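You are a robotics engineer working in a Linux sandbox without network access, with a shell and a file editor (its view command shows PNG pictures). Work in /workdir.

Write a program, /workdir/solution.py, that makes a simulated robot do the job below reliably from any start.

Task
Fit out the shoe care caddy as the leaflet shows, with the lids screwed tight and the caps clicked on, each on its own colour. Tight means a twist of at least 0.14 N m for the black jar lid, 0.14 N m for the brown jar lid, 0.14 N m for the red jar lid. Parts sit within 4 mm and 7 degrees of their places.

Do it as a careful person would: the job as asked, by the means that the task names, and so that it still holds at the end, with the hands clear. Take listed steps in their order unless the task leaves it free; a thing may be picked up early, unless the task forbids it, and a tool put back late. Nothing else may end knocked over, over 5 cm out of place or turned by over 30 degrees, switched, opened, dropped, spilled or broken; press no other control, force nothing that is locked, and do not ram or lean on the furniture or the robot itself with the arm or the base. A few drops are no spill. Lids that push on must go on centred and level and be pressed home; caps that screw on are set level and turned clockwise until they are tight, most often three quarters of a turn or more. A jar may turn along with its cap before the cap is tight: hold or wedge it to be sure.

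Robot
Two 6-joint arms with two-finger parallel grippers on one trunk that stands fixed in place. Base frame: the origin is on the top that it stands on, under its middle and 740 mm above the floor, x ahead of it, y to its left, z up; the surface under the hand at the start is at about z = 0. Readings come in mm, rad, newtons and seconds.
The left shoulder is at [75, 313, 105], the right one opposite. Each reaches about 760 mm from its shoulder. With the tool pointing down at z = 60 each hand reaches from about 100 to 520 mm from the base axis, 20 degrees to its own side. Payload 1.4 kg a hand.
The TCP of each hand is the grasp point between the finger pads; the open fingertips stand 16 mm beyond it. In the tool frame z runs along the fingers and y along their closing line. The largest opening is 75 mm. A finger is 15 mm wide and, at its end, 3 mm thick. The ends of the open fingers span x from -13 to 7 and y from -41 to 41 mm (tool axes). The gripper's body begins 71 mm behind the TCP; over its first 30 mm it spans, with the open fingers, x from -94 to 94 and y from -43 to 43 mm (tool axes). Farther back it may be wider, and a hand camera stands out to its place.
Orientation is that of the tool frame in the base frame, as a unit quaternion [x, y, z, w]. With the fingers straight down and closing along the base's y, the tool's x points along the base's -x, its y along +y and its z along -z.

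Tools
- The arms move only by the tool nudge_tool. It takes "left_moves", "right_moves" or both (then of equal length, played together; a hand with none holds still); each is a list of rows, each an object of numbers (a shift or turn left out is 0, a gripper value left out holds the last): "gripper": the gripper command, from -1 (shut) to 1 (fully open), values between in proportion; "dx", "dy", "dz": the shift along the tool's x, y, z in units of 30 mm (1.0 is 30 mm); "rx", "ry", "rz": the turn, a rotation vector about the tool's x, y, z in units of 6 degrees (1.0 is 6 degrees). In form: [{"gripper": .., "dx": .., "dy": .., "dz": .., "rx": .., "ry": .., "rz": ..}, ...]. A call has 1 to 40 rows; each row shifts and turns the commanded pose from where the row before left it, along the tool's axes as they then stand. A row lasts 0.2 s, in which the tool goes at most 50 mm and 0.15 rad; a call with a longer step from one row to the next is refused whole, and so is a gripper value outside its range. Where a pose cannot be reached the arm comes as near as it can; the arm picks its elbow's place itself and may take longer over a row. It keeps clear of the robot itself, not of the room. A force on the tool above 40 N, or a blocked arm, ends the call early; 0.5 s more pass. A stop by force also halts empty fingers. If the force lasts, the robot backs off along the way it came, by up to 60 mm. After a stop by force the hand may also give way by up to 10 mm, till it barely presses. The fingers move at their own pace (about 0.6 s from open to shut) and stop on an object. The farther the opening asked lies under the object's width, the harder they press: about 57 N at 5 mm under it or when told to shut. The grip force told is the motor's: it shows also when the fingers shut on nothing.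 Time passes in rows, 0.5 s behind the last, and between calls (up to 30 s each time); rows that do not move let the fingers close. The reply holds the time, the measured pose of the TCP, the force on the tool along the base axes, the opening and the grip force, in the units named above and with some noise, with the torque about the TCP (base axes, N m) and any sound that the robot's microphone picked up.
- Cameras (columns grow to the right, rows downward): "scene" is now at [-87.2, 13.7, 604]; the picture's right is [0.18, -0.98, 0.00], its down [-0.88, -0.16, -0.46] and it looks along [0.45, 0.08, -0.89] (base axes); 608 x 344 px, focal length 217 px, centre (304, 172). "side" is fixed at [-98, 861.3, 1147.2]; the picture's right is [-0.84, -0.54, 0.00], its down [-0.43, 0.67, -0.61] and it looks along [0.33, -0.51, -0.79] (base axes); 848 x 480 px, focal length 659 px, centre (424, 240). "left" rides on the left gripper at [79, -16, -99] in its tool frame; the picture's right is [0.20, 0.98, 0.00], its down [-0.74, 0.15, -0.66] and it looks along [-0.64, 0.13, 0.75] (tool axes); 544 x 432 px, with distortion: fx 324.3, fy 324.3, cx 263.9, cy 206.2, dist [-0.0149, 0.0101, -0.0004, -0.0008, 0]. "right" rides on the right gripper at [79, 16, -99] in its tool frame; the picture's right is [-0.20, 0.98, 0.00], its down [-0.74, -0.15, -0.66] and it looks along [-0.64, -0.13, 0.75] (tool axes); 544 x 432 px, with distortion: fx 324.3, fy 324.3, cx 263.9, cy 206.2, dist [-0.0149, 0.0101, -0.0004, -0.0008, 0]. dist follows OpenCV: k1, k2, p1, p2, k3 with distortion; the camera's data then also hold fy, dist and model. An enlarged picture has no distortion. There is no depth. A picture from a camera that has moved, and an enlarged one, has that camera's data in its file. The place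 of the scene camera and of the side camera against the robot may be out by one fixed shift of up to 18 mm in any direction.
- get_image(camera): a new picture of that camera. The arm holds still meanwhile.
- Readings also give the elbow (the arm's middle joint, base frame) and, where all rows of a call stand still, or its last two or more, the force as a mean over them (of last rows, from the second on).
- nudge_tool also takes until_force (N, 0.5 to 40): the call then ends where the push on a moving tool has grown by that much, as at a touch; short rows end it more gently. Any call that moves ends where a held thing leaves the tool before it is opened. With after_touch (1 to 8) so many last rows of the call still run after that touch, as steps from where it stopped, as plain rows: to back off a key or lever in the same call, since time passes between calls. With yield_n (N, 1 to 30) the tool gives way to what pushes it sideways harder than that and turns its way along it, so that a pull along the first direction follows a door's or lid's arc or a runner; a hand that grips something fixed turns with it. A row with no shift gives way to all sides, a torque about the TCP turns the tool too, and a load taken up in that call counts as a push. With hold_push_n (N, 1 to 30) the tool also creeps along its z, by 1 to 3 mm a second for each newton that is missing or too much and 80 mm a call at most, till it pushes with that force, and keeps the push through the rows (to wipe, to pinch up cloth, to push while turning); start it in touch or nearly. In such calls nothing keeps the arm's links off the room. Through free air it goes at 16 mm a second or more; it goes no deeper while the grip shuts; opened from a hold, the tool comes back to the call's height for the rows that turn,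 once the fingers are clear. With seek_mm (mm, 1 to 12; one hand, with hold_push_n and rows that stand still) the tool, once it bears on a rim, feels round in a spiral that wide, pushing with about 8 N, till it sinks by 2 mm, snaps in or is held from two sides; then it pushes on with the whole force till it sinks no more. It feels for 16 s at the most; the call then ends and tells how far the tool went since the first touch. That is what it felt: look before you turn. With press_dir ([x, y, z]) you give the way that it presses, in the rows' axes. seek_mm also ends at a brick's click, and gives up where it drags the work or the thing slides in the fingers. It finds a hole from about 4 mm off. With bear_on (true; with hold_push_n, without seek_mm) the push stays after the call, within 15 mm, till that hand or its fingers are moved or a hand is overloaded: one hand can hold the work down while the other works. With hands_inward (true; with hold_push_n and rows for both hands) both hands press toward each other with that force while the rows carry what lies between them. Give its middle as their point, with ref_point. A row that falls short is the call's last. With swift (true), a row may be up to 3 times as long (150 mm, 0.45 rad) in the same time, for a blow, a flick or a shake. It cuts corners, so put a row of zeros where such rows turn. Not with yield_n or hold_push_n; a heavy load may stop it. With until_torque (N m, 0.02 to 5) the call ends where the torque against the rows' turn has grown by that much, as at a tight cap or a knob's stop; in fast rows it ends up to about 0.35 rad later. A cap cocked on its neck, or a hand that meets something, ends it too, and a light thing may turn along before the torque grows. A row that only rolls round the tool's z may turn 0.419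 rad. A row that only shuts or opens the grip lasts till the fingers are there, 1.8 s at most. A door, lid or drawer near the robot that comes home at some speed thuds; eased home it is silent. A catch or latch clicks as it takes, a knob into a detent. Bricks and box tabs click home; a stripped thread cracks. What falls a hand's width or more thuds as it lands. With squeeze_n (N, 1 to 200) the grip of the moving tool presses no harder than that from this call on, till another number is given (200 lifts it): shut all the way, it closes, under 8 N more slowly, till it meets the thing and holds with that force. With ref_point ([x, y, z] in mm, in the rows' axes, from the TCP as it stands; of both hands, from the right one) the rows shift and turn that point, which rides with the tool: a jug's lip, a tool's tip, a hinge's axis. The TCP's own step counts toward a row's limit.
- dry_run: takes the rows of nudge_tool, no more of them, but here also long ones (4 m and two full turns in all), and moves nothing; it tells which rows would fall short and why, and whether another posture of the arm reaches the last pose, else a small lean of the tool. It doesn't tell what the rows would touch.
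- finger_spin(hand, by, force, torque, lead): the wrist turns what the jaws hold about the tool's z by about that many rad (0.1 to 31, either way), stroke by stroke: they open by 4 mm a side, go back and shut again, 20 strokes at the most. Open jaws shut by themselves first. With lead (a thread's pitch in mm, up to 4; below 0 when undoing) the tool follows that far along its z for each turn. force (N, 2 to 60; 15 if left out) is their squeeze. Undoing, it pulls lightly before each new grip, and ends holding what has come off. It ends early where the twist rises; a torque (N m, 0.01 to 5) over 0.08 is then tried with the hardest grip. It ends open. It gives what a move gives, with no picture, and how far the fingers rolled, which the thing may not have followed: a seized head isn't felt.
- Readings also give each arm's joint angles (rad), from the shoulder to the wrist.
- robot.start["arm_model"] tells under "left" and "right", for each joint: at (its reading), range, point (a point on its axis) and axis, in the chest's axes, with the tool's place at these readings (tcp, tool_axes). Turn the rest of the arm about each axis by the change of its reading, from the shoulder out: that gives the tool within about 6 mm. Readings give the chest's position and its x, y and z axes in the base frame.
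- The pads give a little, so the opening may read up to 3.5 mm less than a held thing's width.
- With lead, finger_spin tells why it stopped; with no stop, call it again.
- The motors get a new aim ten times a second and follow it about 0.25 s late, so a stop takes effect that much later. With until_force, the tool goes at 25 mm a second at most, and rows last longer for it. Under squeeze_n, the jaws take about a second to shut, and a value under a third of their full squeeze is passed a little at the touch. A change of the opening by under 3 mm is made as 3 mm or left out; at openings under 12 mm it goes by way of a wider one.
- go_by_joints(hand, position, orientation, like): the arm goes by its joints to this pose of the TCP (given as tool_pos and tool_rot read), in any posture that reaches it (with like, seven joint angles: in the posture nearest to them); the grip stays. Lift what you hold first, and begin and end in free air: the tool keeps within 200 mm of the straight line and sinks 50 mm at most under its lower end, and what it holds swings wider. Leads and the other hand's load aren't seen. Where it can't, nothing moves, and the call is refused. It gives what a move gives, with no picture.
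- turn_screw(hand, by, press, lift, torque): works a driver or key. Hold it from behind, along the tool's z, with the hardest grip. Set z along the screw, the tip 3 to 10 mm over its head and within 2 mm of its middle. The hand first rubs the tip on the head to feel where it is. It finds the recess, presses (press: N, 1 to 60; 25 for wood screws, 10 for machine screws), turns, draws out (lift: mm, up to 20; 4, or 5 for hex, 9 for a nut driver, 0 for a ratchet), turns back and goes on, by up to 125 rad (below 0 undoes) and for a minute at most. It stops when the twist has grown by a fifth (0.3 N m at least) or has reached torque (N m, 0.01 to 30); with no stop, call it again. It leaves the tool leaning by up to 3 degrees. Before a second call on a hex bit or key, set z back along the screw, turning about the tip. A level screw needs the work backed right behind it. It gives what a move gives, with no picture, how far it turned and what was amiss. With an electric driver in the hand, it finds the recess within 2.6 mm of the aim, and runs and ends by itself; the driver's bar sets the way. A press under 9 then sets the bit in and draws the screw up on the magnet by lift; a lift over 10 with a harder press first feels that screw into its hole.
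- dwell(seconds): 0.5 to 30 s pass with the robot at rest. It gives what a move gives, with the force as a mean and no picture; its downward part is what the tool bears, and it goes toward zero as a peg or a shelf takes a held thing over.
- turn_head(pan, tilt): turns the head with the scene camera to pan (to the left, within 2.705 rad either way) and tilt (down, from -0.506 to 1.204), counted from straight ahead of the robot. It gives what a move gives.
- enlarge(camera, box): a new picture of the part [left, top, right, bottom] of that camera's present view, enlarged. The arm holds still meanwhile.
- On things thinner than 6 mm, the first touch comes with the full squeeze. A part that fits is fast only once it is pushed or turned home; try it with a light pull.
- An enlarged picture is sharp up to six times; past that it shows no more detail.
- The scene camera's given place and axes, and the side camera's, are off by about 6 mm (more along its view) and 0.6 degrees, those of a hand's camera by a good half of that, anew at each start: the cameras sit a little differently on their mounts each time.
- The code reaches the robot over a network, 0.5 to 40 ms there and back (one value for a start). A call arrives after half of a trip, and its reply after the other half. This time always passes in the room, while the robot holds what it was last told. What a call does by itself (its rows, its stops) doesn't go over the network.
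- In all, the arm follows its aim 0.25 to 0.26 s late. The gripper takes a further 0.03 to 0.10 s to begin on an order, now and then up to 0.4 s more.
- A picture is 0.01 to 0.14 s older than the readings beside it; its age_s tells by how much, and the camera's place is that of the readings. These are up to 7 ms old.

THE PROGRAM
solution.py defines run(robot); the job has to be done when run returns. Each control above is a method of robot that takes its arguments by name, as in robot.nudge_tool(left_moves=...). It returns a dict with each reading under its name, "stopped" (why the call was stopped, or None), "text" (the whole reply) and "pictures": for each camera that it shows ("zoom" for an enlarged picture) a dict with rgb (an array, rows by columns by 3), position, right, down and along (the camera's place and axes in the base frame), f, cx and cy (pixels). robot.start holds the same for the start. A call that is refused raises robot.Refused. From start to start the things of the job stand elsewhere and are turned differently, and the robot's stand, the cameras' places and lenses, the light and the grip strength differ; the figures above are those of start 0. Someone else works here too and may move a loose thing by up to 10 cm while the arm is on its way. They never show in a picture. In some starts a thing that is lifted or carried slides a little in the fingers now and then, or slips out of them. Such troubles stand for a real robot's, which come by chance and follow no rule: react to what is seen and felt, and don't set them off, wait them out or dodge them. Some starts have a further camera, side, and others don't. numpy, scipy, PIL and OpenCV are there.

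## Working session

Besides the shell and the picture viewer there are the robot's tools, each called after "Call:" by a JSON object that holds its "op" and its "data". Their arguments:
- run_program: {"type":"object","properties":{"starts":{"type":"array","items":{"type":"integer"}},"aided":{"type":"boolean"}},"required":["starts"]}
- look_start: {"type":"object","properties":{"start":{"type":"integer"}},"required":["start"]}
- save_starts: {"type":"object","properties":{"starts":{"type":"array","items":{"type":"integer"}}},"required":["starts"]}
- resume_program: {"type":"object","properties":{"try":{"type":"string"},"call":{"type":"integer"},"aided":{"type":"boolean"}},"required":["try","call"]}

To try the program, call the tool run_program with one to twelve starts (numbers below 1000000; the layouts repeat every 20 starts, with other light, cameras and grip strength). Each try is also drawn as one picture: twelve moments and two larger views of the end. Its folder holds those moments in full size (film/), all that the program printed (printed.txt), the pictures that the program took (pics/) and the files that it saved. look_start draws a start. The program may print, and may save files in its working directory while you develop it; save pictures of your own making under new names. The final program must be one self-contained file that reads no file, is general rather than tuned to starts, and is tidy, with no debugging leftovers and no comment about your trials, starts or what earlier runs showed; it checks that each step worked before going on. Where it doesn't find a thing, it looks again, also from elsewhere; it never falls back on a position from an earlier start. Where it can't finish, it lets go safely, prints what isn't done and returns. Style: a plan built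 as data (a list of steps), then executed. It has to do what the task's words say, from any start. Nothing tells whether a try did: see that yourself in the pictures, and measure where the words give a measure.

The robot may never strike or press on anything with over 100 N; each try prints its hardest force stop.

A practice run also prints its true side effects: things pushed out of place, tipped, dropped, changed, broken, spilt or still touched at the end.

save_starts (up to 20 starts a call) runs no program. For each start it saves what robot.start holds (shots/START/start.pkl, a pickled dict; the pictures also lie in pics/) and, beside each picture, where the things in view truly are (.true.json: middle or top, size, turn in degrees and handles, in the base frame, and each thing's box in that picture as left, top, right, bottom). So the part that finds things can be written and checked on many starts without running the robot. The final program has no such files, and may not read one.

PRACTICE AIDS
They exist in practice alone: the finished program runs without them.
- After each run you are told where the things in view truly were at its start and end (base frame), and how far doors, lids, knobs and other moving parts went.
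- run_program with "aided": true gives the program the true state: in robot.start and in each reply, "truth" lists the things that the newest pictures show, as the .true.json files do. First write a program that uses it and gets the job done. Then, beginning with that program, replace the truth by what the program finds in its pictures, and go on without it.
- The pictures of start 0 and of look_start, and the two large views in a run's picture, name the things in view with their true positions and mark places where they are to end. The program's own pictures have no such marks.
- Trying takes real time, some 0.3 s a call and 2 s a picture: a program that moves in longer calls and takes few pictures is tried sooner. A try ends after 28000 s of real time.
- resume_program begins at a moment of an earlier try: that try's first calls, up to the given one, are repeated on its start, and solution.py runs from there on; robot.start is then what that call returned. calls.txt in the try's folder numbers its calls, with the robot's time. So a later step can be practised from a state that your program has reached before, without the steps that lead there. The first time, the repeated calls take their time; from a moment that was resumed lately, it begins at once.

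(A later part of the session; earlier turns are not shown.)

```bash
cd /workdir/dev && ls -la && wc -l kin.py solid.py vision.py models.py belief.py parts.py planning.py rig.py survey.py handling.py job.py && cat job.py rig.py
```

```text
total 2516
drwxr-xr-x 3 agent agent    4096 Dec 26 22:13 .
drwxr-xr-x 8 agent agent    4096 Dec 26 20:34 ..
drwxr-xr-x 2 agent agent    4096 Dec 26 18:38 __pycache__
-rw-r--r-- 1 agent agent    1739 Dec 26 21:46 b1.py
-rw-r--r-- 1 agent agent    3950 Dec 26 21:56 b2.py
-rw-r--r-- 1 agent agent     955 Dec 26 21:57 b3.py
-rw-r--r-- 1 agent agent     417 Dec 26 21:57 b4.py
-rw-r--r-- 1 agent agent    1257 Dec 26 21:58 b5.py
-rw-r--r-- 1 agent agent    3436 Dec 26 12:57 basic.py
-rw-r--r-- 1 agent agent    8452 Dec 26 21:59 belief.py
-rw-r--r-- 1 agent agent     908 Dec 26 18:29 build.py
-rw-r--r-- 1 agent agent    1610 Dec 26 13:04 bundle.py
-rw-r--r-- 1 agent agent   18595 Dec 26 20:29 c1.pkl
-rw-r--r-- 1 agent agent    2098 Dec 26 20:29 c1.py
-rw-r--r-- 1 agent agent    1398 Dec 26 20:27 crop.py
-rw-r--r-- 1 agent agent     626 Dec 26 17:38 d2.py
-rw-r--r-- 1 agent agent    1673 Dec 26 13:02 dbg.py
-rw-r--r-- 1 agent agent    4548 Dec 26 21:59 devlog.py
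-rw-r--r-- 1 agent agent    1314 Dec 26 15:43 dims.py
-rw-r--r-- 1 agent agent    2914 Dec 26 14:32 e1.py
-rw-r--r-- 1 agent agent    4266 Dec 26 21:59 e10.py
-rw-r--r-- 1 agent agent    7527 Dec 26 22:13 e11.py
-rw-r--r-- 1 agent agent    8856 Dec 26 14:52 e2.py
-rw-r--r-- 1 agent agent    3347 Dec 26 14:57 e3.py
-rw-r--r-- 1 agent agent    1907 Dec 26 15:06 e4.py
-rw-r--r-- 1 agent agent    7774 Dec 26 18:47 e9.py
-rw-r--r-- 1 agent agent     306 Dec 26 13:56 ed.py
-rw-r--r-- 1 agent agent     704 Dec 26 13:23 f1.py
-rw-r--r-- 1 agent agent    1157 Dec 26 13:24 f2.py
-rw-r--r-- 1 agent agent     244 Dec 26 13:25 f3.pkl
-rw-r--r-- 1 agent agent    2026 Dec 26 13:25 f3.py
-rwxr-xr-x 1 agent agent     278 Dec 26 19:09 freeze
-rw-r--r-- 1 agent agent     654 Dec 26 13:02 g0.py
-rw-r--r-- 1 agent agent   13589 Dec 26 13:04 g1.pkl
-rw-r--r-- 1 agent agent    2401 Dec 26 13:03 g1.py
-rw-r--r-- 1 agent agent     536 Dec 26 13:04 g2.py
-rw-r--r-- 1 agent agent   74276 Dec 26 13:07 g3.pkl
-rw-r--r-- 1 agent agent    1145 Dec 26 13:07 g3.py
-rw-r--r-- 1 agent agent    1892 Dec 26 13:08 g4.py
-rw-r--r-- 1 agent agent    2415 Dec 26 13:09 g5.py
-rw-r--r-- 1 agent agent    1430 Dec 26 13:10 g6.py
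-rw-r--r-- 1 agent agent    3884 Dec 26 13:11 g7.py
-rw-r--r-- 1 agent agent     857 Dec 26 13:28 h1.py
-rw-r--r-- 1 agent agent     934 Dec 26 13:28 h2.py
-rw-r--r-- 1 agent agent     941 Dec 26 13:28 h3.py
-rw-r--r-- 1 agent agent    2467 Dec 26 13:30 h4.py
-rw-r--r-- 1 agent agent    3489 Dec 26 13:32 h5.py
-rw-r--r-- 1 agent agent    1787 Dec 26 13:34 h6.py
-rw-r--r-- 1 agent agent   18543 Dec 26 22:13 handling.py
-rw-r--r-- 1 agent agent     612 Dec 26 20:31 head.txt
-rw-r--r-- 1 agent agent     958 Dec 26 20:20 ins.py
-rw-r--r-- 1 agent agent    5682 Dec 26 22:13 job.py
-rw-r--r-- 1 agent agent    1376 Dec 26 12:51 k0.py
-rw-r--r-- 1 agent agent     831 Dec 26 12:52 k1.py
-rw-r--r-- 1 agent agent    4730 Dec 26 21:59 kin.py
-rw-r--r-- 1 agent agent     997 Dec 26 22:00 l1.py
-rw-r--r-- 1 agent agent     733 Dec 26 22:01 l2.py
-rwxr-xr-x 1 agent agent     206 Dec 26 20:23 lg
-rw-r--r-- 1 agent agent    2389 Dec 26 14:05 mock.py
-rw-r--r-- 1 agent agent    3174 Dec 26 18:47 mock2.py
-rw-r--r-- 1 agent agent    6505 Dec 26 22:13 models.py
-rw-r--r-- 1 agent agent    1015 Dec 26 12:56 mont.py
-rw-r--r-- 1 agent agent     214 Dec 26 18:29 offl.py
-rw-r--r-- 1 agent agent    2577 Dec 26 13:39 p1.py
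-rw-r--r-- 1 agent agent     893 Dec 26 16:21 p2.py
-rw-r--r-- 1 agent agent     890 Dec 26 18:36 p3.py
-rw-r--r-- 1 agent agent    5040 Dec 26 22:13 parts.py
-rw-r--r-- 1 agent agent   15384 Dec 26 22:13 planning.py
-rw-r--r-- 1 agent agent     849 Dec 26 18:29 q1.py
-rw-r--r-- 1 agent agent     727 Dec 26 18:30 q2.py
-rw-r--r-- 1 agent agent     867 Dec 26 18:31 q3.py
-rw-r--r-- 1 agent agent     721 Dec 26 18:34 q4.py
-rw-r--r-- 1 agent agent     419 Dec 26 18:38 q5.py
-rw-r--r-- 1 agent agent     747 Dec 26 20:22 q6.py
-rw-r--r-- 1 agent agent     498 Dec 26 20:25 q7.py
-rw-r--r-- 1 agent agent     728 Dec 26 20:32 q8.py
-rw-r--r-- 1 agent agent    1064 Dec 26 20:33 q9.py
-rw-r--r-- 1 agent agent     754 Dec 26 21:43 r1.py
-rw-r--r-- 1 agent agent     784 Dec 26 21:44 r2.py
-rw-r--r-- 1 agent agent     758 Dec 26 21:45 r3.py
-rw-r--r-- 1 agent agent    1579 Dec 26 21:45 r4.py
-rw-r--r-- 1 agent agent     402 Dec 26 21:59 r5.py
-rw-r--r-- 1 agent agent    1826 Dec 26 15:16 refit.py
-rw-r--r-- 1 agent agent    8696 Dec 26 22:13 rig.py
-rw-r--r-- 1 agent agent   28176 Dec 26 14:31 s1.pkl
-rw-r--r-- 1 agent agent    1082 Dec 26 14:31 s1.py
-rw-r--r-- 1 agent agent     947 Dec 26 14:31 s2.py
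-rw-r--r-- 1 agent agent     715 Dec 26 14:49 s3.py
-rw-r--r-- 1 agent agent    1187 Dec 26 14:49 s4.py
-rw-r--r-- 1 agent agent     529 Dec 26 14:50 s5.py
-rw-r--r-- 1 agent agent     763 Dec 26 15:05 s6.py
-rw-r--r-- 1 agent agent    1536 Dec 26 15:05 s7.py
-rw-r--r-- 1 agent agent    1092 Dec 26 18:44 s9.py
-rw-r--r-- 1 agent agent    8681 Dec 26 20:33 solid.py
-rw-r--r-- 1 agent agent     560 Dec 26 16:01 spring.py
-rw-r--r-- 1 agent agent     857 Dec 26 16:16 spring2.py
-rw-r--r-- 1 agent agent     109 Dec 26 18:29 stub.txt
-rw-r--r-- 1 agent agent   19831 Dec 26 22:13 survey.py
-rw-r--r-- 1 agent agent    1016 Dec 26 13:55 t1.py
-rw-r--r-- 1 agent agent 1854009 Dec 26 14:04 t2.pkl
-rw-r--r-- 1 agent agent    1138 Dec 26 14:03 t2.py
-rw-r--r-- 1 agent agent     841 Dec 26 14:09 t3.py
-rw-r--r-- 1 agent agent     560 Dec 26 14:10 t4.py
-rw-r--r-- 1 agent agent     608 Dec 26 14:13 t5.py
-rwxr-xr-x 1 agent agent     597 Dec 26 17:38 tr
-rw-r--r-- 1 agent agent   20283 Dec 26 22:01 vision.py
-rw-r--r-- 1 agent agent   17325 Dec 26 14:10 vision_v1.txt
-rw-r--r-- 1 agent agent    1415 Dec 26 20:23 vv.py
-rw-r--r-- 1 agent agent     733 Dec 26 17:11 vz.py
-rw-r--r-- 1 agent agent    7495 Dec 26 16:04 x.py
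   141 kin.py
   163 solid.py
   381 vision.py
   138 models.py
   181 belief.py
   103 parts.py
   299 planning.py
   183 rig.py
   352 survey.py
   343 handling.py
   127 job.py
  2411 total
from handling import *

# --------------------------------------------------------------------- job

ATTEMPTS = 7  # for each step of the plan


class Job(Handler):
    """Works through the plan, and starts a step afresh when something has gone wrong."""

    def carry(self, part, aside=False):
        """Move a part to its seat, or to a place on the way there."""
        if isinstance(part.parent, Arm):
            leg = self.leg = self.leg_in_hand(part, aside)
        else:
            leg = self.leg = self.next_leg(part)
            self.take(part, leg)
        self.bring(part, leg)
        snaps = self.snaps
        if leg.base is None:
            self.set_down(leg)
        else:
            self.insert(part, leg)
        if part.step.action == "click" and leg.base:
            self.click(part, leg, snaps)
        self.release(part, leg)

    def withdraw(self, arm):
        """Take a hand out of where it was at work, with what it holds."""
        self.glide(arm, arm.frame)
        if not arm.load and 3 < arm.opening < 70 and arm.squeezing:
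            self.grip(arm, arm.opening + 2 * NARROW)
        if arm.load:
            self.follow(arm, Planner(arm.load, []).ladder(arm, arm.q, arm.opening, (arm.load, arm.load.local))[0][1:5], pace=10)
        self.park(arm)

    def review(self, part, closely):
        """See whether things are where they should be, and search for those that aren't."""
        self.wide_view()
        for name in (*NEEDED, "mat"):
            thing = self.things[name]
            if not (thing.known and self.confirm(self.head_view(apply(thing.frame, thing.shape.middle), 600), thing).good):
                log('lost', name)  # dev
                turns = [thing.frame[:3, :3] @ turn for turn in headings(range(-35, 36, 5))]
                self.find_furnishing(thing, thing.frame[:2, 3], 140, turns)
                log('found', name, thing.frame[:3, 3], truth_of(name))  # dev
        held = isinstance(part.parent, Arm)
        for other in dict.fromkeys(self.loose() + [part] * (not held)):
            if not (other.known and self.confirm(self.head_view(other.frame[:3, 3], 800), other).good):
                log('missing', other.name, truth_of(other.step.colour or other.name.split()[-1]))  # dev
                other.known, last = False, other.frame[:2, 3]
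                self.search_by_head([other], [last, *TILES])
                self.search_by_hands([other], [last, *SMALL_TILES])
                log('found', other.name, other.known, other.frame[:3, 3], other.frame[2, :3])  # dev
        if closely and part.parent is None:
            self.inspect([part])

    def install(self, part):
        """Do one step of the plan."""
        base = self.things[part.step.base]
        for attempt in range(ATTEMPTS):
            try:
                self.at_work = None
                if attempt or not part.known:
                    for arm in self.arms:
                        self.withdraw(arm)
                    self.review(part, closely=attempt > 1)
                if not part.known:
                    raise Trouble(f"the {part.name} is not to be seen")
                if isinstance(part.parent, Arm) and attempt % 2 == 0:
                    self.carry(part, aside=True)
                for _ in range(4):
                    if part.parent is not base:
                        self.carry(part)
                if part.parent is not base:
                    raise Trouble(f"the {part.name} doesn't get to its seat")
                if part.step.action == "screw":
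                    self.screw(part)
                part.done = True
                checkpoint(self, 'done ' + part.name)  # dev
                return
            except (Trouble, self.robot.Refused) as trouble:
                print(f"{part.name}: {trouble}")
                part.shunned += [self.at_work] if self.at_work else []
                log('TROUBLE', part.name, trouble); checkpoint(self, 'trouble')  # dev
        raise Trouble(f"the {part.name} could not be fitted")

    def let_go(self, arm):
        """Put down what the hand holds: properly or, failing that, as it is on a free part of the table."""
        try:
            self.carry(arm.load, aside=True)
        except (Trouble, self.robot.Refused):
            if arm.load:
                part = arm.load
                ways = [spot[:3, 3] - FOOT[arm.hand] for spot in self.spots(part)] or [np.array([300, 0, 0])]
                x, y, _ = min(ways, key=lambda way: abs(np.linalg.norm(way) - 350))
                self.go_alone(arm, self.poised(arm, np.arctan2(y, x), np.hypot(x, y), 200))
                self.glide(arm, shifted(arm.frame, -part.balls(part.frame)[:, 2].min() * UP), 5, until_force=8)
                arm.load = None
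                self.grip(arm, part.kind.width + 2 * WIDE)
                part.ride(None, part.spread(1, 1))

    def finish(self):
        """Leave the hands empty and clear of the work."""
        for arm in self.arms:
            try:
                if arm.load:
                    self.let_go(arm)
                self.withdraw(arm)
            except (Trouble, self.robot.Refused) as trouble:
                print(trouble)


def run(robot):
    robot = Counted(robot)  # dev
    job = Job(robot)
    try:
        job.survey()
        checkpoint(job, 'survey')  # dev
        for step in PLAN:
            job.install(job.things[step.name])
    except (Trouble, robot.Refused) as trouble:
        print(trouble)
        log('GAVE UP', trouble)  # dev
    job.finish()
    undone = [part.name for part in job.parts() if not part.done]
    print("Not done: " + ", ".join(undone) if undone else "The caddy is fitted out.")
from planning import *
import re
from devlog import *  # dev

# --------------------------------------------------------------------- rig


class Trouble(Exception):
    """A step did not go as expected."""


class Short(Trouble):
    """An arm could go only a share of its way."""

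    def __init__(self, arm, share):
        super().__init__(f"the {arm.hand} arm fell short of its aim")
        self.share = share


def rows_between(poses):
    """The rows of nudge_tool that lead from each pose to the next."""
    twists = [twist_of(a, b) / np.repeat([30.0, deg(6)], 3) for a, b in zip(poses, poses[1:])]
    return [dict(zip(("dx", "dy", "dz", "rx", "ry", "rz"), map(float, twist))) for twist in twists]


def eased(place, pace):
    """Poses along place(0..1) that start and stop gently, at most pace mm apart."""
    probes = [place(share) for share in np.linspace(0, 1, 7)]
    length = 6 * max(max(d, 330 * a) for d, a in map(gap, probes, probes[1:])) / pace
    count = int(np.ceil(length + min(2.0, 0.5 * length) + 1e-6))
    speeds = np.minimum(np.minimum(np.arange(count), np.arange(count)[::-1]) + 1, 3)
    return [place(share) for share in np.cumsum(speeds) / speeds.sum()]


class Rig:
    """The robot with its cameras, and what is known of the things around it."""

    def __init__(self, robot):
        self.robot, self.belief, self.things = robot, Belief(), {}
        self.arms = [Arm(self.belief, hand) for hand in SIDE]
        self.head = Node(self.belief, np.eye(4), np.zeros((6, 6)))
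        self.wide, self.snaps = None, 0
        self.at_work = None  # the arm and the pose of its tool in the present move
        for arm in self.arms:
            arm.read(robot.start)
            arm.aimed = arm.reading

    def call(self, control, **arguments):
        reply = getattr(self.robot, control)(**arguments)
        for arm in self.arms:
            arm.read(reply)
        self.snaps += "snap" in reply["text"].partition("heard:")[2].partition("\n")[0]
        log_call(self, control, arguments, reply)  # dev
        return reply

    # ---- moving

    def nudge(self, arm, poses, grip=None, touch=False, **options):
        """One call that leads the arm's reading through these poses; grip is an opening in mm.
        In touch with something, the arm is meant to lag behind its aim."""
        if poses and np.max(np.divide(gap(arm.aimed, poses[0]), [48, 0.145])) > 1:
            poses = [*eased(lambda share: blend(arm.aimed, poses[0], share), 45), *poses[1:]]
        rows = rows_between([arm.aimed, *poses]) or [{}]
        if grip is not None:
            rows[0]["gripper"] = float(np.clip(grip / 37.5 - 1, -1, 1))
        reply = self.call("nudge_tool", **{arm.hand + "_moves": rows}, **options)
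        log_spring(arm, [] if reply["stopped"] else poses)  # dev
        short = re.search(r"out of reach, [^:]*: row (?:\d+, )*(\d+)", reply["text"])
        if reply["stopped"] or "hold_push_n" in options:
            arm.aimed = arm.reading
        elif short and poses:
            arm.aimed = poses[int(short[1]) - 1]
            raise Short(arm, int(short[1]) / len(poses))
        elif poses:
            scatter = 0.3 + max(np.multiply(gap(arm.aimed, poses[-1]), [1, 300])) / 150
            arm.aimed = blend(poses[-1], arm.reading, 0.0 if touch else min(scatter, 1.0))
        if arm.load and not arm.load.fills(arm.opening):
            part, arm.load = arm.load, None
            part.put(part.frame, part.spread(10, 10))
            part.known = False
            raise Trouble(f"the {part.name} slipped out of the fingers")
        return reply

    def follow(self, arm, stations, grip=None, pace=40.0):
        """Pass through these joint angles in free air."""
        poses = []
        for a, b in zip([arm.q, *stations], stations):
            poses += eased(lambda share: forward(arm.hand, a + share * (b - a)), pace)
        for first in range(0, len(poses), 36):
            stopped = self.nudge(arm, poses[first:first + 36], grip)["stopped"]
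            if stopped:
                raise Trouble(f"the {arm.hand} arm was stopped on its way: {stopped}")

    def aim(self, arm, tool):
        """What the arm reads when its tool truly has this pose."""
        q = arm.joints_for(tool)
        if slack(q) < -0.02:
            raise Trouble(f"the {arm.hand} arm can't reach there")
        return forward(arm.hand, q)

    def glide(self, arm, tool, pace=12.0, grip=None, **options):
        """Take the tool along a straight line to a pose."""
        start = arm.frame @ inv(arm.reading) @ arm.aimed
        poses = eased(lambda share: self.aim(arm, blend(start, tool, share)), max(pace, gap(start, tool)[0] / 30))
        return self.nudge(arm, poses, grip, **options)

    def grip(self, arm, opening, **options):
        return self.nudge(arm, [], opening, **options)

    # ---- looking

    def bodies(self, *without):
        """The shapes and poses of all that is known, but for the given things and arms."""
        found = [(thing.shape, thing.frame) for thing in self.things.values() if thing.placed and thing not in without]
        for arm in self.arms:
            found += [] if arm in without else [(arm.shape, arm.frame), *arm.links()]
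        return found

    def riders(self, thing):
        """The parts that have been fitted to a thing."""
        return [other for other in self.things.values() if other.done and other.parent is thing]

    def view_of(self, camera, picture):
        view = View(picture, camera.frame)
        view.camera = camera
        balance(view, self.bodies())
        log_view(self, view, picture)  # dev
        return view

    def hand_view(self, arm):
        return self.view_of(arm.camera, self.robot.get_image(camera=arm.hand)["pictures"][arm.hand])

    def wide_view(self):
        self.wide = self.view_of(self.head, self.robot.get_image(camera="scene")["pictures"]["scene"])
        return self.wide

    def head_view(self, point, focal):
        """An enlarged view from the head around a point in the room."""
        self.wide.frame = self.head.frame
        half = self.wide.size / 2 * self.wide.f / focal
        middle = np.clip(self.wide.project(point), half, self.wide.size - half)
        reply = self.robot.enlarge(camera="scene", box=[*map(float, middle - half), *map(float, middle + half)])
        return self.view_of(self.head, reply["pictures"]["zoom"])

    def fit(self, view, thing, doubt=0.0, within=FAR):
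        """Fit a thing in a view, starting from the belief with some more doubt, or within so many mm of it."""
        view.frame, frame, riders = view.camera.frame, thing.frame, self.riders(thing)
        spread, others = self.belief.relative(view.camera, thing)[2] + doubt, self.bodies(thing, *riders)
        spread = np.linalg.inv(np.linalg.inv(spread) + np.linalg.inv(spread_of(within, FAR)))

        def edges_at(place):
            return outline(view, thing.shape, place, others, [(rider.shape, rider.local) for rider in riders])

        points, tangents = edges_at(frame)[:2]
        if len(points) < 8:
            return Fit(frame, np.zeros((6, 6)))
        scale = view.f * np.mean(1 / np.linalg.norm(apply(frame, points) - view.frame[:3, 3], axis=1))
        if scale > 1.2 * thing.finest:
            view, scale = view.shrunk(scale / thing.finest), thing.finest
        jacobian = edge_geometry(view, frame, points, tangents)[2]
        blur = np.sqrt(np.mean(np.sum(jacobian @ spread * jacobian, 1)))
        fit = align(view, edges_at, frame, frame, spread, (5, 3, 2, 2)) if blur < 3.5 else Fit(frame, np.zeros((6, 6)))
        if fit.merit < (0.75 if blur < 2.5 else 0.85) and blur > 1.0:
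            searched = search(view, edges_at, frame, spread)
            fit = searched if searched.merit > fit.merit + 0.02 and searched.hits > fit.hits else fit
        fit.good = fit.merit > 0.5 and fit.count >= min(15 + 4 * blur, 150)
        # Neighbouring edges share their errors, so many count little more than a few.
        fit.trust = min(40 / max(fit.count, 40) * 0.5 / (0.25 + (0.25 * scale) ** 2), 1.0)
        log_fit(self, view, thing, fit, blur, spread)  # dev
        return fit

    def accept(self, view, thing, fit):
        """Correct the belief by a fit."""
        self.belief.absorb(view.camera, thing, inv(view.camera.frame) @ fit.frame, fit.information, fit.trust)

    def sight(self, view, thing, doubt=None):
        """Look for a thing where it should be, and take in what is seen."""
        fit = self.fit(view, thing, 0.0 if doubt is None else doubt)
        if fit.good:
            if doubt is not None:
                thing.loosen(doubt)
            self.accept(view, thing, fit)
        return fit
```

```bash
cd /workdir/dev && cat handling.py
```

```text
from survey import *

# ---------------------------------------------------------------- handling

WIDE, NARROW = 6.0, 3.5  # the gap between each open finger and a part that it takes, or lets go
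SNAP = 1.6  # how far a cap goes down as it clicks
TIGHT = 0.14  # N m
THREAD, RUN = deg(450), 3.7  # how far a lid turns on its thread, and how far it goes down


class Handler(Survey):
    """Takes parts and brings them to where they go, under the eyes of the cameras."""

    # ---- planning

    def spots(self, part):
        """Free places on the table where a part can be stood for a new grasp, the handiest first."""
        places = np.array([(x, y, 20.0) for x in range(150, 500, 25) for y in range(-400, 250, 25)])
        room = np.full(len(places), 70.0)
        for shape, frame in [*self.bodies(part, self.things["mat"], *self.arms), (STAND, np.eye(4))]:
            for z in (4, 20, 45):
                room = np.minimum(room, shape.distance(apply(inv(frame), places * [1, 1, 0] + z * UP)))
        reach = np.array([np.linalg.norm((places - foot)[:, :2], axis=1) for foot in FOOT.values()])
        costs = np.abs(reach - 340).max(0) - 3 * room
        found, (level, margin) = [], self.terrain(places)
        for k in np.argsort(costs):
            if room[k] > part.kind.width / 2 + (30 if level[k] else 18) and margin[k] > part.kind.width / 2 + 3:
                rest = pose([*places[k, :2], level[k]])
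                found += [rest] if all(gap(rest, other)[0] > 70 for other in found) else []
        return found[:7]

    def seat_site(self, part):
        base = self.things[part.step.base]
        return Site(base, base.frame @ part.seat, part.kind.depth + 14, NARROW, 30 if part.kind is CAP else 15)

    def standing_sites(self, part):
        if part.step.racked:
            rack = self.things["rack"]
            return [Site(rack, rack.frame @ pose([*part.step.racked, MAT_TOP]), part.kind.depth + 14, WIDE)]
        return [Site(None, rest, 15, WIDE) for rest in self.spots(part)]

    def table_sites(self, part, turns):
        """Places on the table for a part that is turned in one of these ways."""
        rests = [part.resting(spot[:2, 3], turn, spot[2, 3]) for spot in self.spots(part)[:4] for turn in turns]
        bodies = self.bodies(part, *self.arms)
        return [Site(None, rest, 15, WIDE) for rest in rests if np.ptp(self.terrain(apply(rest, part.skin))[0]) == 0
                and clearances(part.balls(shifted(rest, 12 * UP)), bodies).min() > 10]

    def next_leg(self, part):
        """The carry to make now: to the part's seat, or to a place from where that is easier."""
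        goal, standing, legs = self.seat_site(part), self.standing_sites(part), None
        for room in (2.0, -1.0):
            planner = Planner(part, self.bodies(part, *self.arms), room)
            start = Site(part.parent, part.frame, planner.rise(), WIDE)
            legs = planner.journey(self.arms, start, goal, [])
            if not legs or legs[0].cost > 16 and not part.parent:
                legs = planner.journey(self.arms, start, goal, [standing], legs[0].cost - 10 if legs else np.inf) or legs
            if not legs and part.kind.round and part.frame[2, 2] < 0.7:
                lying = self.table_sites(part, LYING[::3])
                legs = (planner.journey(self.arms, start, goal, [lying])
                        or planner.journey(self.arms, start, goal, [lying, standing]))
            if legs:
                leg = legs[0]
                leg.seat = leg.target.tool @ inv(leg.source.tool) @ part.frame
                leg.seat = leg.seat if leg.base is None else inv(leg.base.frame) @ leg.seat
                log('leg', part.name, leg.arm.hand, 'to', leg.base and leg.base.name, 'costs', [round(l.cost, 1) for l in legs], 'hold', inv(leg.hold)[:3, 3], inv(leg.hold)[:3, 2])  # dev
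                return leg
        raise Trouble(f"the {part.name} can't be reached")

    def leg_in_hand(self, part, aside):
        """The carry for a part that is held: to its seat or, with aside, only to a place of rest."""
        arm, sites = part.parent, [self.seat_site(part)] * (not aside) + self.standing_sites(part)
        sites += self.table_sites(part, [*LYING[::3], UPSIDE_DOWN]) if part.kind.round else []
        for room, site in product((2.0, -1.0), sites):
            stance = Planner(part, self.bodies(part, *self.arms), room).stance(arm, part.local, site)
            if stance:
                seat = stance.rest if site.base is None else inv(site.base.frame) @ stance.rest
                return Leg(arm, part.local, None, stance, stance.cost, site.base, seat)
        raise Trouble(f"there is no place to put the {part.name}")

    # ---- taking and bringing

    def reach(self, part, leg):
        """Put the open fingers round a part."""
        arm, source = leg.arm, leg.source
        grasp, back = inv(part.frame) @ source.tool, inv(source.tool) @ source.back
        self.at_work = arm, source.tool
        ground = part.parent or self.ground_near(part.frame[:2, 3])
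        things = [thing for thing in (ground.parent, ground, part) if thing]
        near = [other for other in self.loose() if other.known and 0 < gap(other.frame, part.frame)[0] < 130]
        self.go_alone(arm, arm.joints_for(source.back), min(part.kind.width + 2 * WIDE, 75))
        for thing, fit in zip(things + near, self.look(arm, *things, *near)):
            unseen = fit.count > 80 and fit.share < 0.3
            if not fit.good and (thing is part and not isinstance(part.parent, Part) or thing in (part, *near) and unseen):
                raise Trouble(f"the {thing.name} is not where it was")
        if gap(arm.frame, part.frame @ grasp @ back)[0] > 2.5:
            self.glide(arm, part.frame @ grasp @ back)
        self.glide(arm, part.frame @ grasp, pace=8)
        fit = self.look(arm, *things)[-1]
        if fit.count > 30 and fit.share < 0.3:
            raise Trouble(f"the {part.name} is not between the fingers")
        if gap(arm.frame, part.frame @ grasp)[0] > 1.5:
            self.glide(arm, part.frame @ grasp)

    def take(self, part, leg):
        arm, source = leg.arm, leg.source
        self.reach(part, leg)
        self.grip(arm, 0, squeeze_n=200)
        if not part.fills(arm.opening):
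            raise Trouble(f"the fingers missed the {part.name}")
        self.clasp(arm, part)
        self.glide(arm, shifted(arm.frame, source.lifted[:3, 3] - source.tool[:3, 3]), pace=6)
        self.look(arm, part)

    def clasp(self, arm, part):
        """The fingers have shut on a part, which centres it between them."""
        local = inv(arm.frame) @ part.frame
        axis = 2 if part.kind.round else 1
        wanted = unit(local[:3, axis] * ([1, 0, 1] if part.kind.round else [0, 1, 0]))
        local = pose(PAD) @ pose(rotation=expm(np.cross(local[:3, axis], wanted))) @ pose(-PAD) @ local
        local[1, 3] = 0
        pads = adjoint(inv(local) @ pose(PAD))
        part.put(local, pads @ spread_of([1, 0.3, 1], [0.8, 1.5, 0.8]) @ pads.T + spread_of(0.01, 0.001), arm)
        arm.load, part.guesses, part.turned = part, [(0.0, np.eye(4))], 0.0

    def seat_of(self, leg):
        return leg.seat if leg.base is None else leg.base.frame @ leg.seat

    def over(self, leg, height, turn=0.0):
        """The tool's pose that holds the part this far over its seat, and turned so far clockwise."""
        hold = leg.arm.load.local if leg.arm.load else leg.hold
        return shifted(self.seat_of(leg), height * UP) @ pose([leg.shift, 0, 0], rot("z", -turn)) @ inv(hold)

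    def height(self, leg):
        return leg.arm.load.frame[2, 3] - self.seat_of(leg)[2, 3]

    def approach(self, leg):
        """Joint angles that lead down to just over the seat."""
        arm, part = leg.arm, leg.arm.load
        q = inverse(arm.hand, self.aim(arm, self.over(leg, part.kind.depth + 10)))
        return Planner(part, self.bodies(arm, part)).ladder(arm, q, arm.opening, (part, part.local))[0][3::-1]

    def bring(self, part, leg):
        """Carry the part to its seat, and have a look from well above."""
        self.travel(leg.arm, self.approach(leg)[0])
        self.at_work = leg.arm, leg.target.tool
        part.loosen(self.doubt(part) / 30)
        fit = self.look(leg.arm, *self.surroundings(leg))[0]
        if leg.base and fit.count > 100 and not fit.good:
            raise Trouble(f"the {self.surroundings(leg)[0].name} is not where it was")
        self.follow(leg.arm, self.approach(leg)[-3:], pace=15)

    def surroundings(self, leg):
        if isinstance(leg.base, Part):
            return [self.things["caddy"], leg.arm.load, leg.base]
        return [leg.base or self.ground_near(leg.seat[:2, 3]), leg.arm.load]

    def line_up(self, part, leg):
        """Set the part right over its seat, as the hand's camera and the head see it."""
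        things = self.surroundings(leg)
        fits = self.look(leg.arm, *things)
        view = self.head_view(part.frame[:3, 3], 1000 if part.kind.round else 800)
        if not ([self.confirm(view, thing) for thing in things][0].good or fits[0].good):
            raise Trouble(f"the {things[0].name} is not where it was")
        log('rel', twist_of(self.seat_of(leg), part.frame) * [1, 1, 1, 57, 57, 57], 'sd', np.sqrt(np.diag(self.belief.relative(leg.base or self.head, part)[2]))[:3])  # dev
        self.glide(leg.arm, self.over(leg, part.kind.depth + 3), pace=4)

    def lower(self, leg, height, pace=2.5, **options):
        self.glide(leg.arm, self.over(leg, height), pace, touch=True, **options)
        log('lower', round(height, 1), twist_of(self.seat_of(leg), leg.arm.load.frame) * [1, 1, 1, 57, 57, 57])  # dev
        return self.height(leg)

    def caught(self, part):
        """The end of a held plate that bears on something: 1 or -1 along its x, 0 for neither."""
        moment = part.parent.moment @ part.frame[:3, 1]
        return -np.sign(moment) if part.kind in (DIVIDER, PANEL) and abs(moment) > 0.19 else 0

    def sink(self, part, leg):
        """Lower the part bit by bit; False if it comes to bear before it is home."""
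        top = min(self.height(leg), part.kind.depth) - 6
        return all(self.lower(leg, height) < max(height + 5, 2.5) and not (height > 30 and self.caught(part))
                   for height in np.linspace(top, -3, int(top / 10) + 2))

    def feel(self, part, leg):
        """Feel round for the opening from its rim; True if the part has dropped in."""
        arm, before = leg.arm, self.height(leg)
        self.nudge(arm, [arm.aimed] * 2, hold_push_n=8, seek_mm=6, press_dir=(-arm.frame[2, :3]).tolist())
        if self.height(leg) > before - 3:
            return False
        local = inv(leg.base.frame) @ part.frame
        self.belief.absorb(leg.base, part, pose([*leg.seat[:2, 3], local[2, 3]], local[:3, :3]),
                           np.diag([2.0, 2.0, 0, 0, 0, 0]), with_prior=False)
        return True

    def insert(self, part, leg):
        for attempt in range(5):
            self.line_up(part, leg)
            home = self.sink(part, leg)
            if not home and self.caught(part):
                leg.shift -= 1.4 * self.caught(part)
            elif not home and (part.kind.round or attempt):
                home = self.feel(part, leg) and self.sink(part, leg)
            if home:
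                self.lower(leg, 0)
                return
            self.glide(leg.arm, self.over(leg, part.kind.depth + 8), pace=4)
            part.loosen(self.doubt(part) / 30)
        raise Trouble(f"the {part.name} doesn't go in")

    def set_down(self, leg):
        """Lower the part till it stands on the table."""
        self.lower(leg, 4, pace=6)
        for height in (0, -3, -6):
            self.lower(leg, height)
            if leg.arm.force[2] > 3:
                break
        self.lower(leg, self.height(leg) + 0.5)

    def bear(self, leg, *strain, pace=20):
        """Go over to another turn, push and correction of the push."""
        def place(share):
            turn, force, correction = (a + share * (b - a) for a, b in zip(leg.strain, strain))
            tool = self.over(leg, 0, turn)
            q, push = inverse(arm.hand, self.aim(arm, tool)), bearing(tool, force) + correction
            return forward(arm.hand, strained(arm.hand, q, self.seat_of(leg)[:3, 3], push))

        arm = leg.arm
        try:
            stopped = self.nudge(arm, eased(place, pace), touch=True)["stopped"]
        except Short as short:
            leg.strain = tuple(a + short.share * (b - a) for a, b in zip(leg.strain, strain))
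            raise
        leg.strain = strain
        if stopped:
            raise Trouble(f"the {arm.hand} hand was stopped as it pushed: {stopped}")

    def press(self, leg, force):
        """Bear on the seat till the readings show about this force."""
        turn, _, correction = leg.strain
        way = bearing(self.over(leg, 0, turn), 1.0)
        self.bear(leg, turn, min(force, 24), correction)
        for _ in range(5):
            missing = force * way - leg.arm.force
            if np.linalg.norm(missing) < 3:
                break
            step = 0.8 * missing * min(1, 10 / np.linalg.norm(missing))
            self.bear(leg, turn, force, leg.strain[2] + step - (force - leg.strain[1]) * way)

    def click(self, cap, leg, snaps):
        """Push a cap on, harder and harder, till it is heard to snap."""
        for force in range(14, 48, 5):
            if self.snaps > snaps or np.linalg.norm(leg.arm.force) > 32:
                break
            self.bear(leg, 0.0, force, 0.0)
        self.bear(leg, 0.0, 0.0, 0.0)
        if self.snaps == snaps:
            raise Trouble(f"the {cap.name} doesn't click")
        leg.seat[2, 3] -= SNAP

    def release(self, part, leg):
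        arm, arm.load = leg.arm, None
        self.grip(arm, max(part.kind.width + 2 * NARROW, 13))
        part.put(leg.seat, part.spread([0.5, 0.5, 0.3], 0.5), leg.base)
        self.things["caddy"].loosen(spread_of([2, 2, 0], [0, 0, 1]))
        self.glide(arm, arm.frame @ inv(leg.target.tool) @ leg.target.back, pace=8)
        self.verify(part, arm, leg.seat)

    def verify(self, part, arm, seat):
        """See from the hand and from the head that a part sits where it was put."""
        ground, fits = self.ground_near(part.frame[:2, 3]), []
        for view in (self.hand_view(arm), self.head_view(part.frame[:3, 3], 900)):
            self.confirm(view, ground)
            fits.append(self.confirm(view, part))
        shift, turn = gap(seat, part.local)
        log('seated', part.name, twist_of(seat, part.local) * [1, 1, 1, 57, 57, 57], [(round(f.share, 2), f.count) for f in fits], truth_of(part.step.colour or part.name.split()[-1]))  # dev
        if max(fit.share for fit in fits) < 0.33 and sum(fit.count for fit in fits) > 60:
            part.ride(None, part.spread(1, 1))
            raise Trouble(f"the {part.name} is not where it was put")
        if part.parent and (shift > 4 or turn > deg(7)):
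            part.ride(None, part.spread(1, 1))
            raise Trouble(f"the {part.name} sits askew")

    # ---- screwing

    def turning_leg(self, lid, room=2.0):
        """The grasp to turn a lid by."""
        planner, legs = Planner(lid, self.bodies(lid, *self.arms), room), []
        site = replace(self.seat_site(lid), rise=5, push=45)
        site.rest = shifted(site.rest, -RUN * min(lid.turned / THREAD, 1) * UP)
        for tilt in range(-20, 51, 5):
            hold = inv(pose([0, 0, 10.5 if room > 1 else 12.5], tool_axes(0, deg(tilt))) @ pose(-PAD))
            for arm in self.arms:
                stance = planner.turning_stance(arm, hold, site)
                if stance:
                    legs.append(Leg(arm, hold, stance, stance, stance.cost + ((tilt - 15) / 22) ** 2, lid.parent,
                                    inv(lid.parent.frame) @ stance.rest))
        if not legs and room > -1:
            return self.turning_leg(lid, room - 1.5)
        if not legs:
            raise Trouble(f"there is no room to turn the {lid.name}")
        return min(legs, key=lambda leg: leg.cost)

    def stroke(self, lid, leg, force):
        """Grip the lid, turn it under a push, let go and turn back; gives the twist reached."""
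        arm = leg.arm
        self.grip(arm, 0, squeeze_n=200)
        if not lid.fills(arm.opening):
            raise Trouble(f"the fingers missed the {lid.name}")
        self.press(leg, force)
        try:
            self.bear(leg, leg.target.sweep, *leg.strain[1:], pace=25)
        except Short:
            leg.target.sweep = leg.strain[0] - deg(6)
        turn = leg.strain[0]
        twist = arm.moment[2] + np.cross(arm.frame[:3, 3] - self.seat_of(leg)[:3, 3], arm.force)[2] / 1000
        lid.turned += turn
        self.bear(leg, turn, 0.0, 0.0)
        self.grip(arm, LID.width + 2 * NARROW)
        self.bear(leg, 0.0, 0.0, 0.0, pace=40)
        return twist

    def screw(self, lid):
        """Run the lid down under a light push.  Then tighten it under a hard one, which keeps the jar from turning."""
        leg, caddy, proofs = self.turning_leg(lid), self.things["caddy"], 0
        log('turning', leg.arm.hand, 'cost %.1f' % leg.cost, 'sweep %.0f' % np.degrees(leg.target.sweep), inv(leg.hold)[:3, 2])  # dev
        self.reach(lid, leg)
        limit = max(lid.turned, THREAD) + THREAD
        while proofs < 2 or lid.turned < THREAD + deg(70):
            if lid.turned > limit or leg.target.sweep < deg(15):
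                raise Trouble(f"the {lid.name} doesn't get tight")
            beyond = lid.turned + leg.target.sweep - THREAD
            twist = self.stroke(lid, leg, np.interp(beyond, deg([-130, -50, 100, 250]), [10, 28, 30, 33]))
            proofs += lid.turned > THREAD and twist > 1.1 * TIGHT
            leg.seat[2, 3] = lid.seat[2, 3] - RUN * min(lid.turned / THREAD, 1)
            lid.put(leg.seat.copy(), lid.spread([0.5, 0.5, 0.8], 0.5), leg.base)
            caddy.loosen(spread_of([1, 1, 0], [0, 0, 0.3]))
            fit = self.look(leg.arm, caddy, lid)[0]
            if fit.count > 100 and not fit.good:
                raise Trouble("the caddy has moved")
            log('stroke %.0f' % np.degrees(lid.turned), 'twist %.2f' % twist, 'F', leg.strain, lid.local[:3, 3], truth_of(lid.step.colour))  # dev
        self.glide(leg.arm, leg.arm.frame @ inv(leg.target.tool) @ leg.target.back, pace=8)
        lid.put(shifted(leg.seat, RUN / 2 * UP), lid.spread([0.4, 0.4, 2.5], 1), leg.base)
        self.verify(lid, leg.arm, leg.seat)
```

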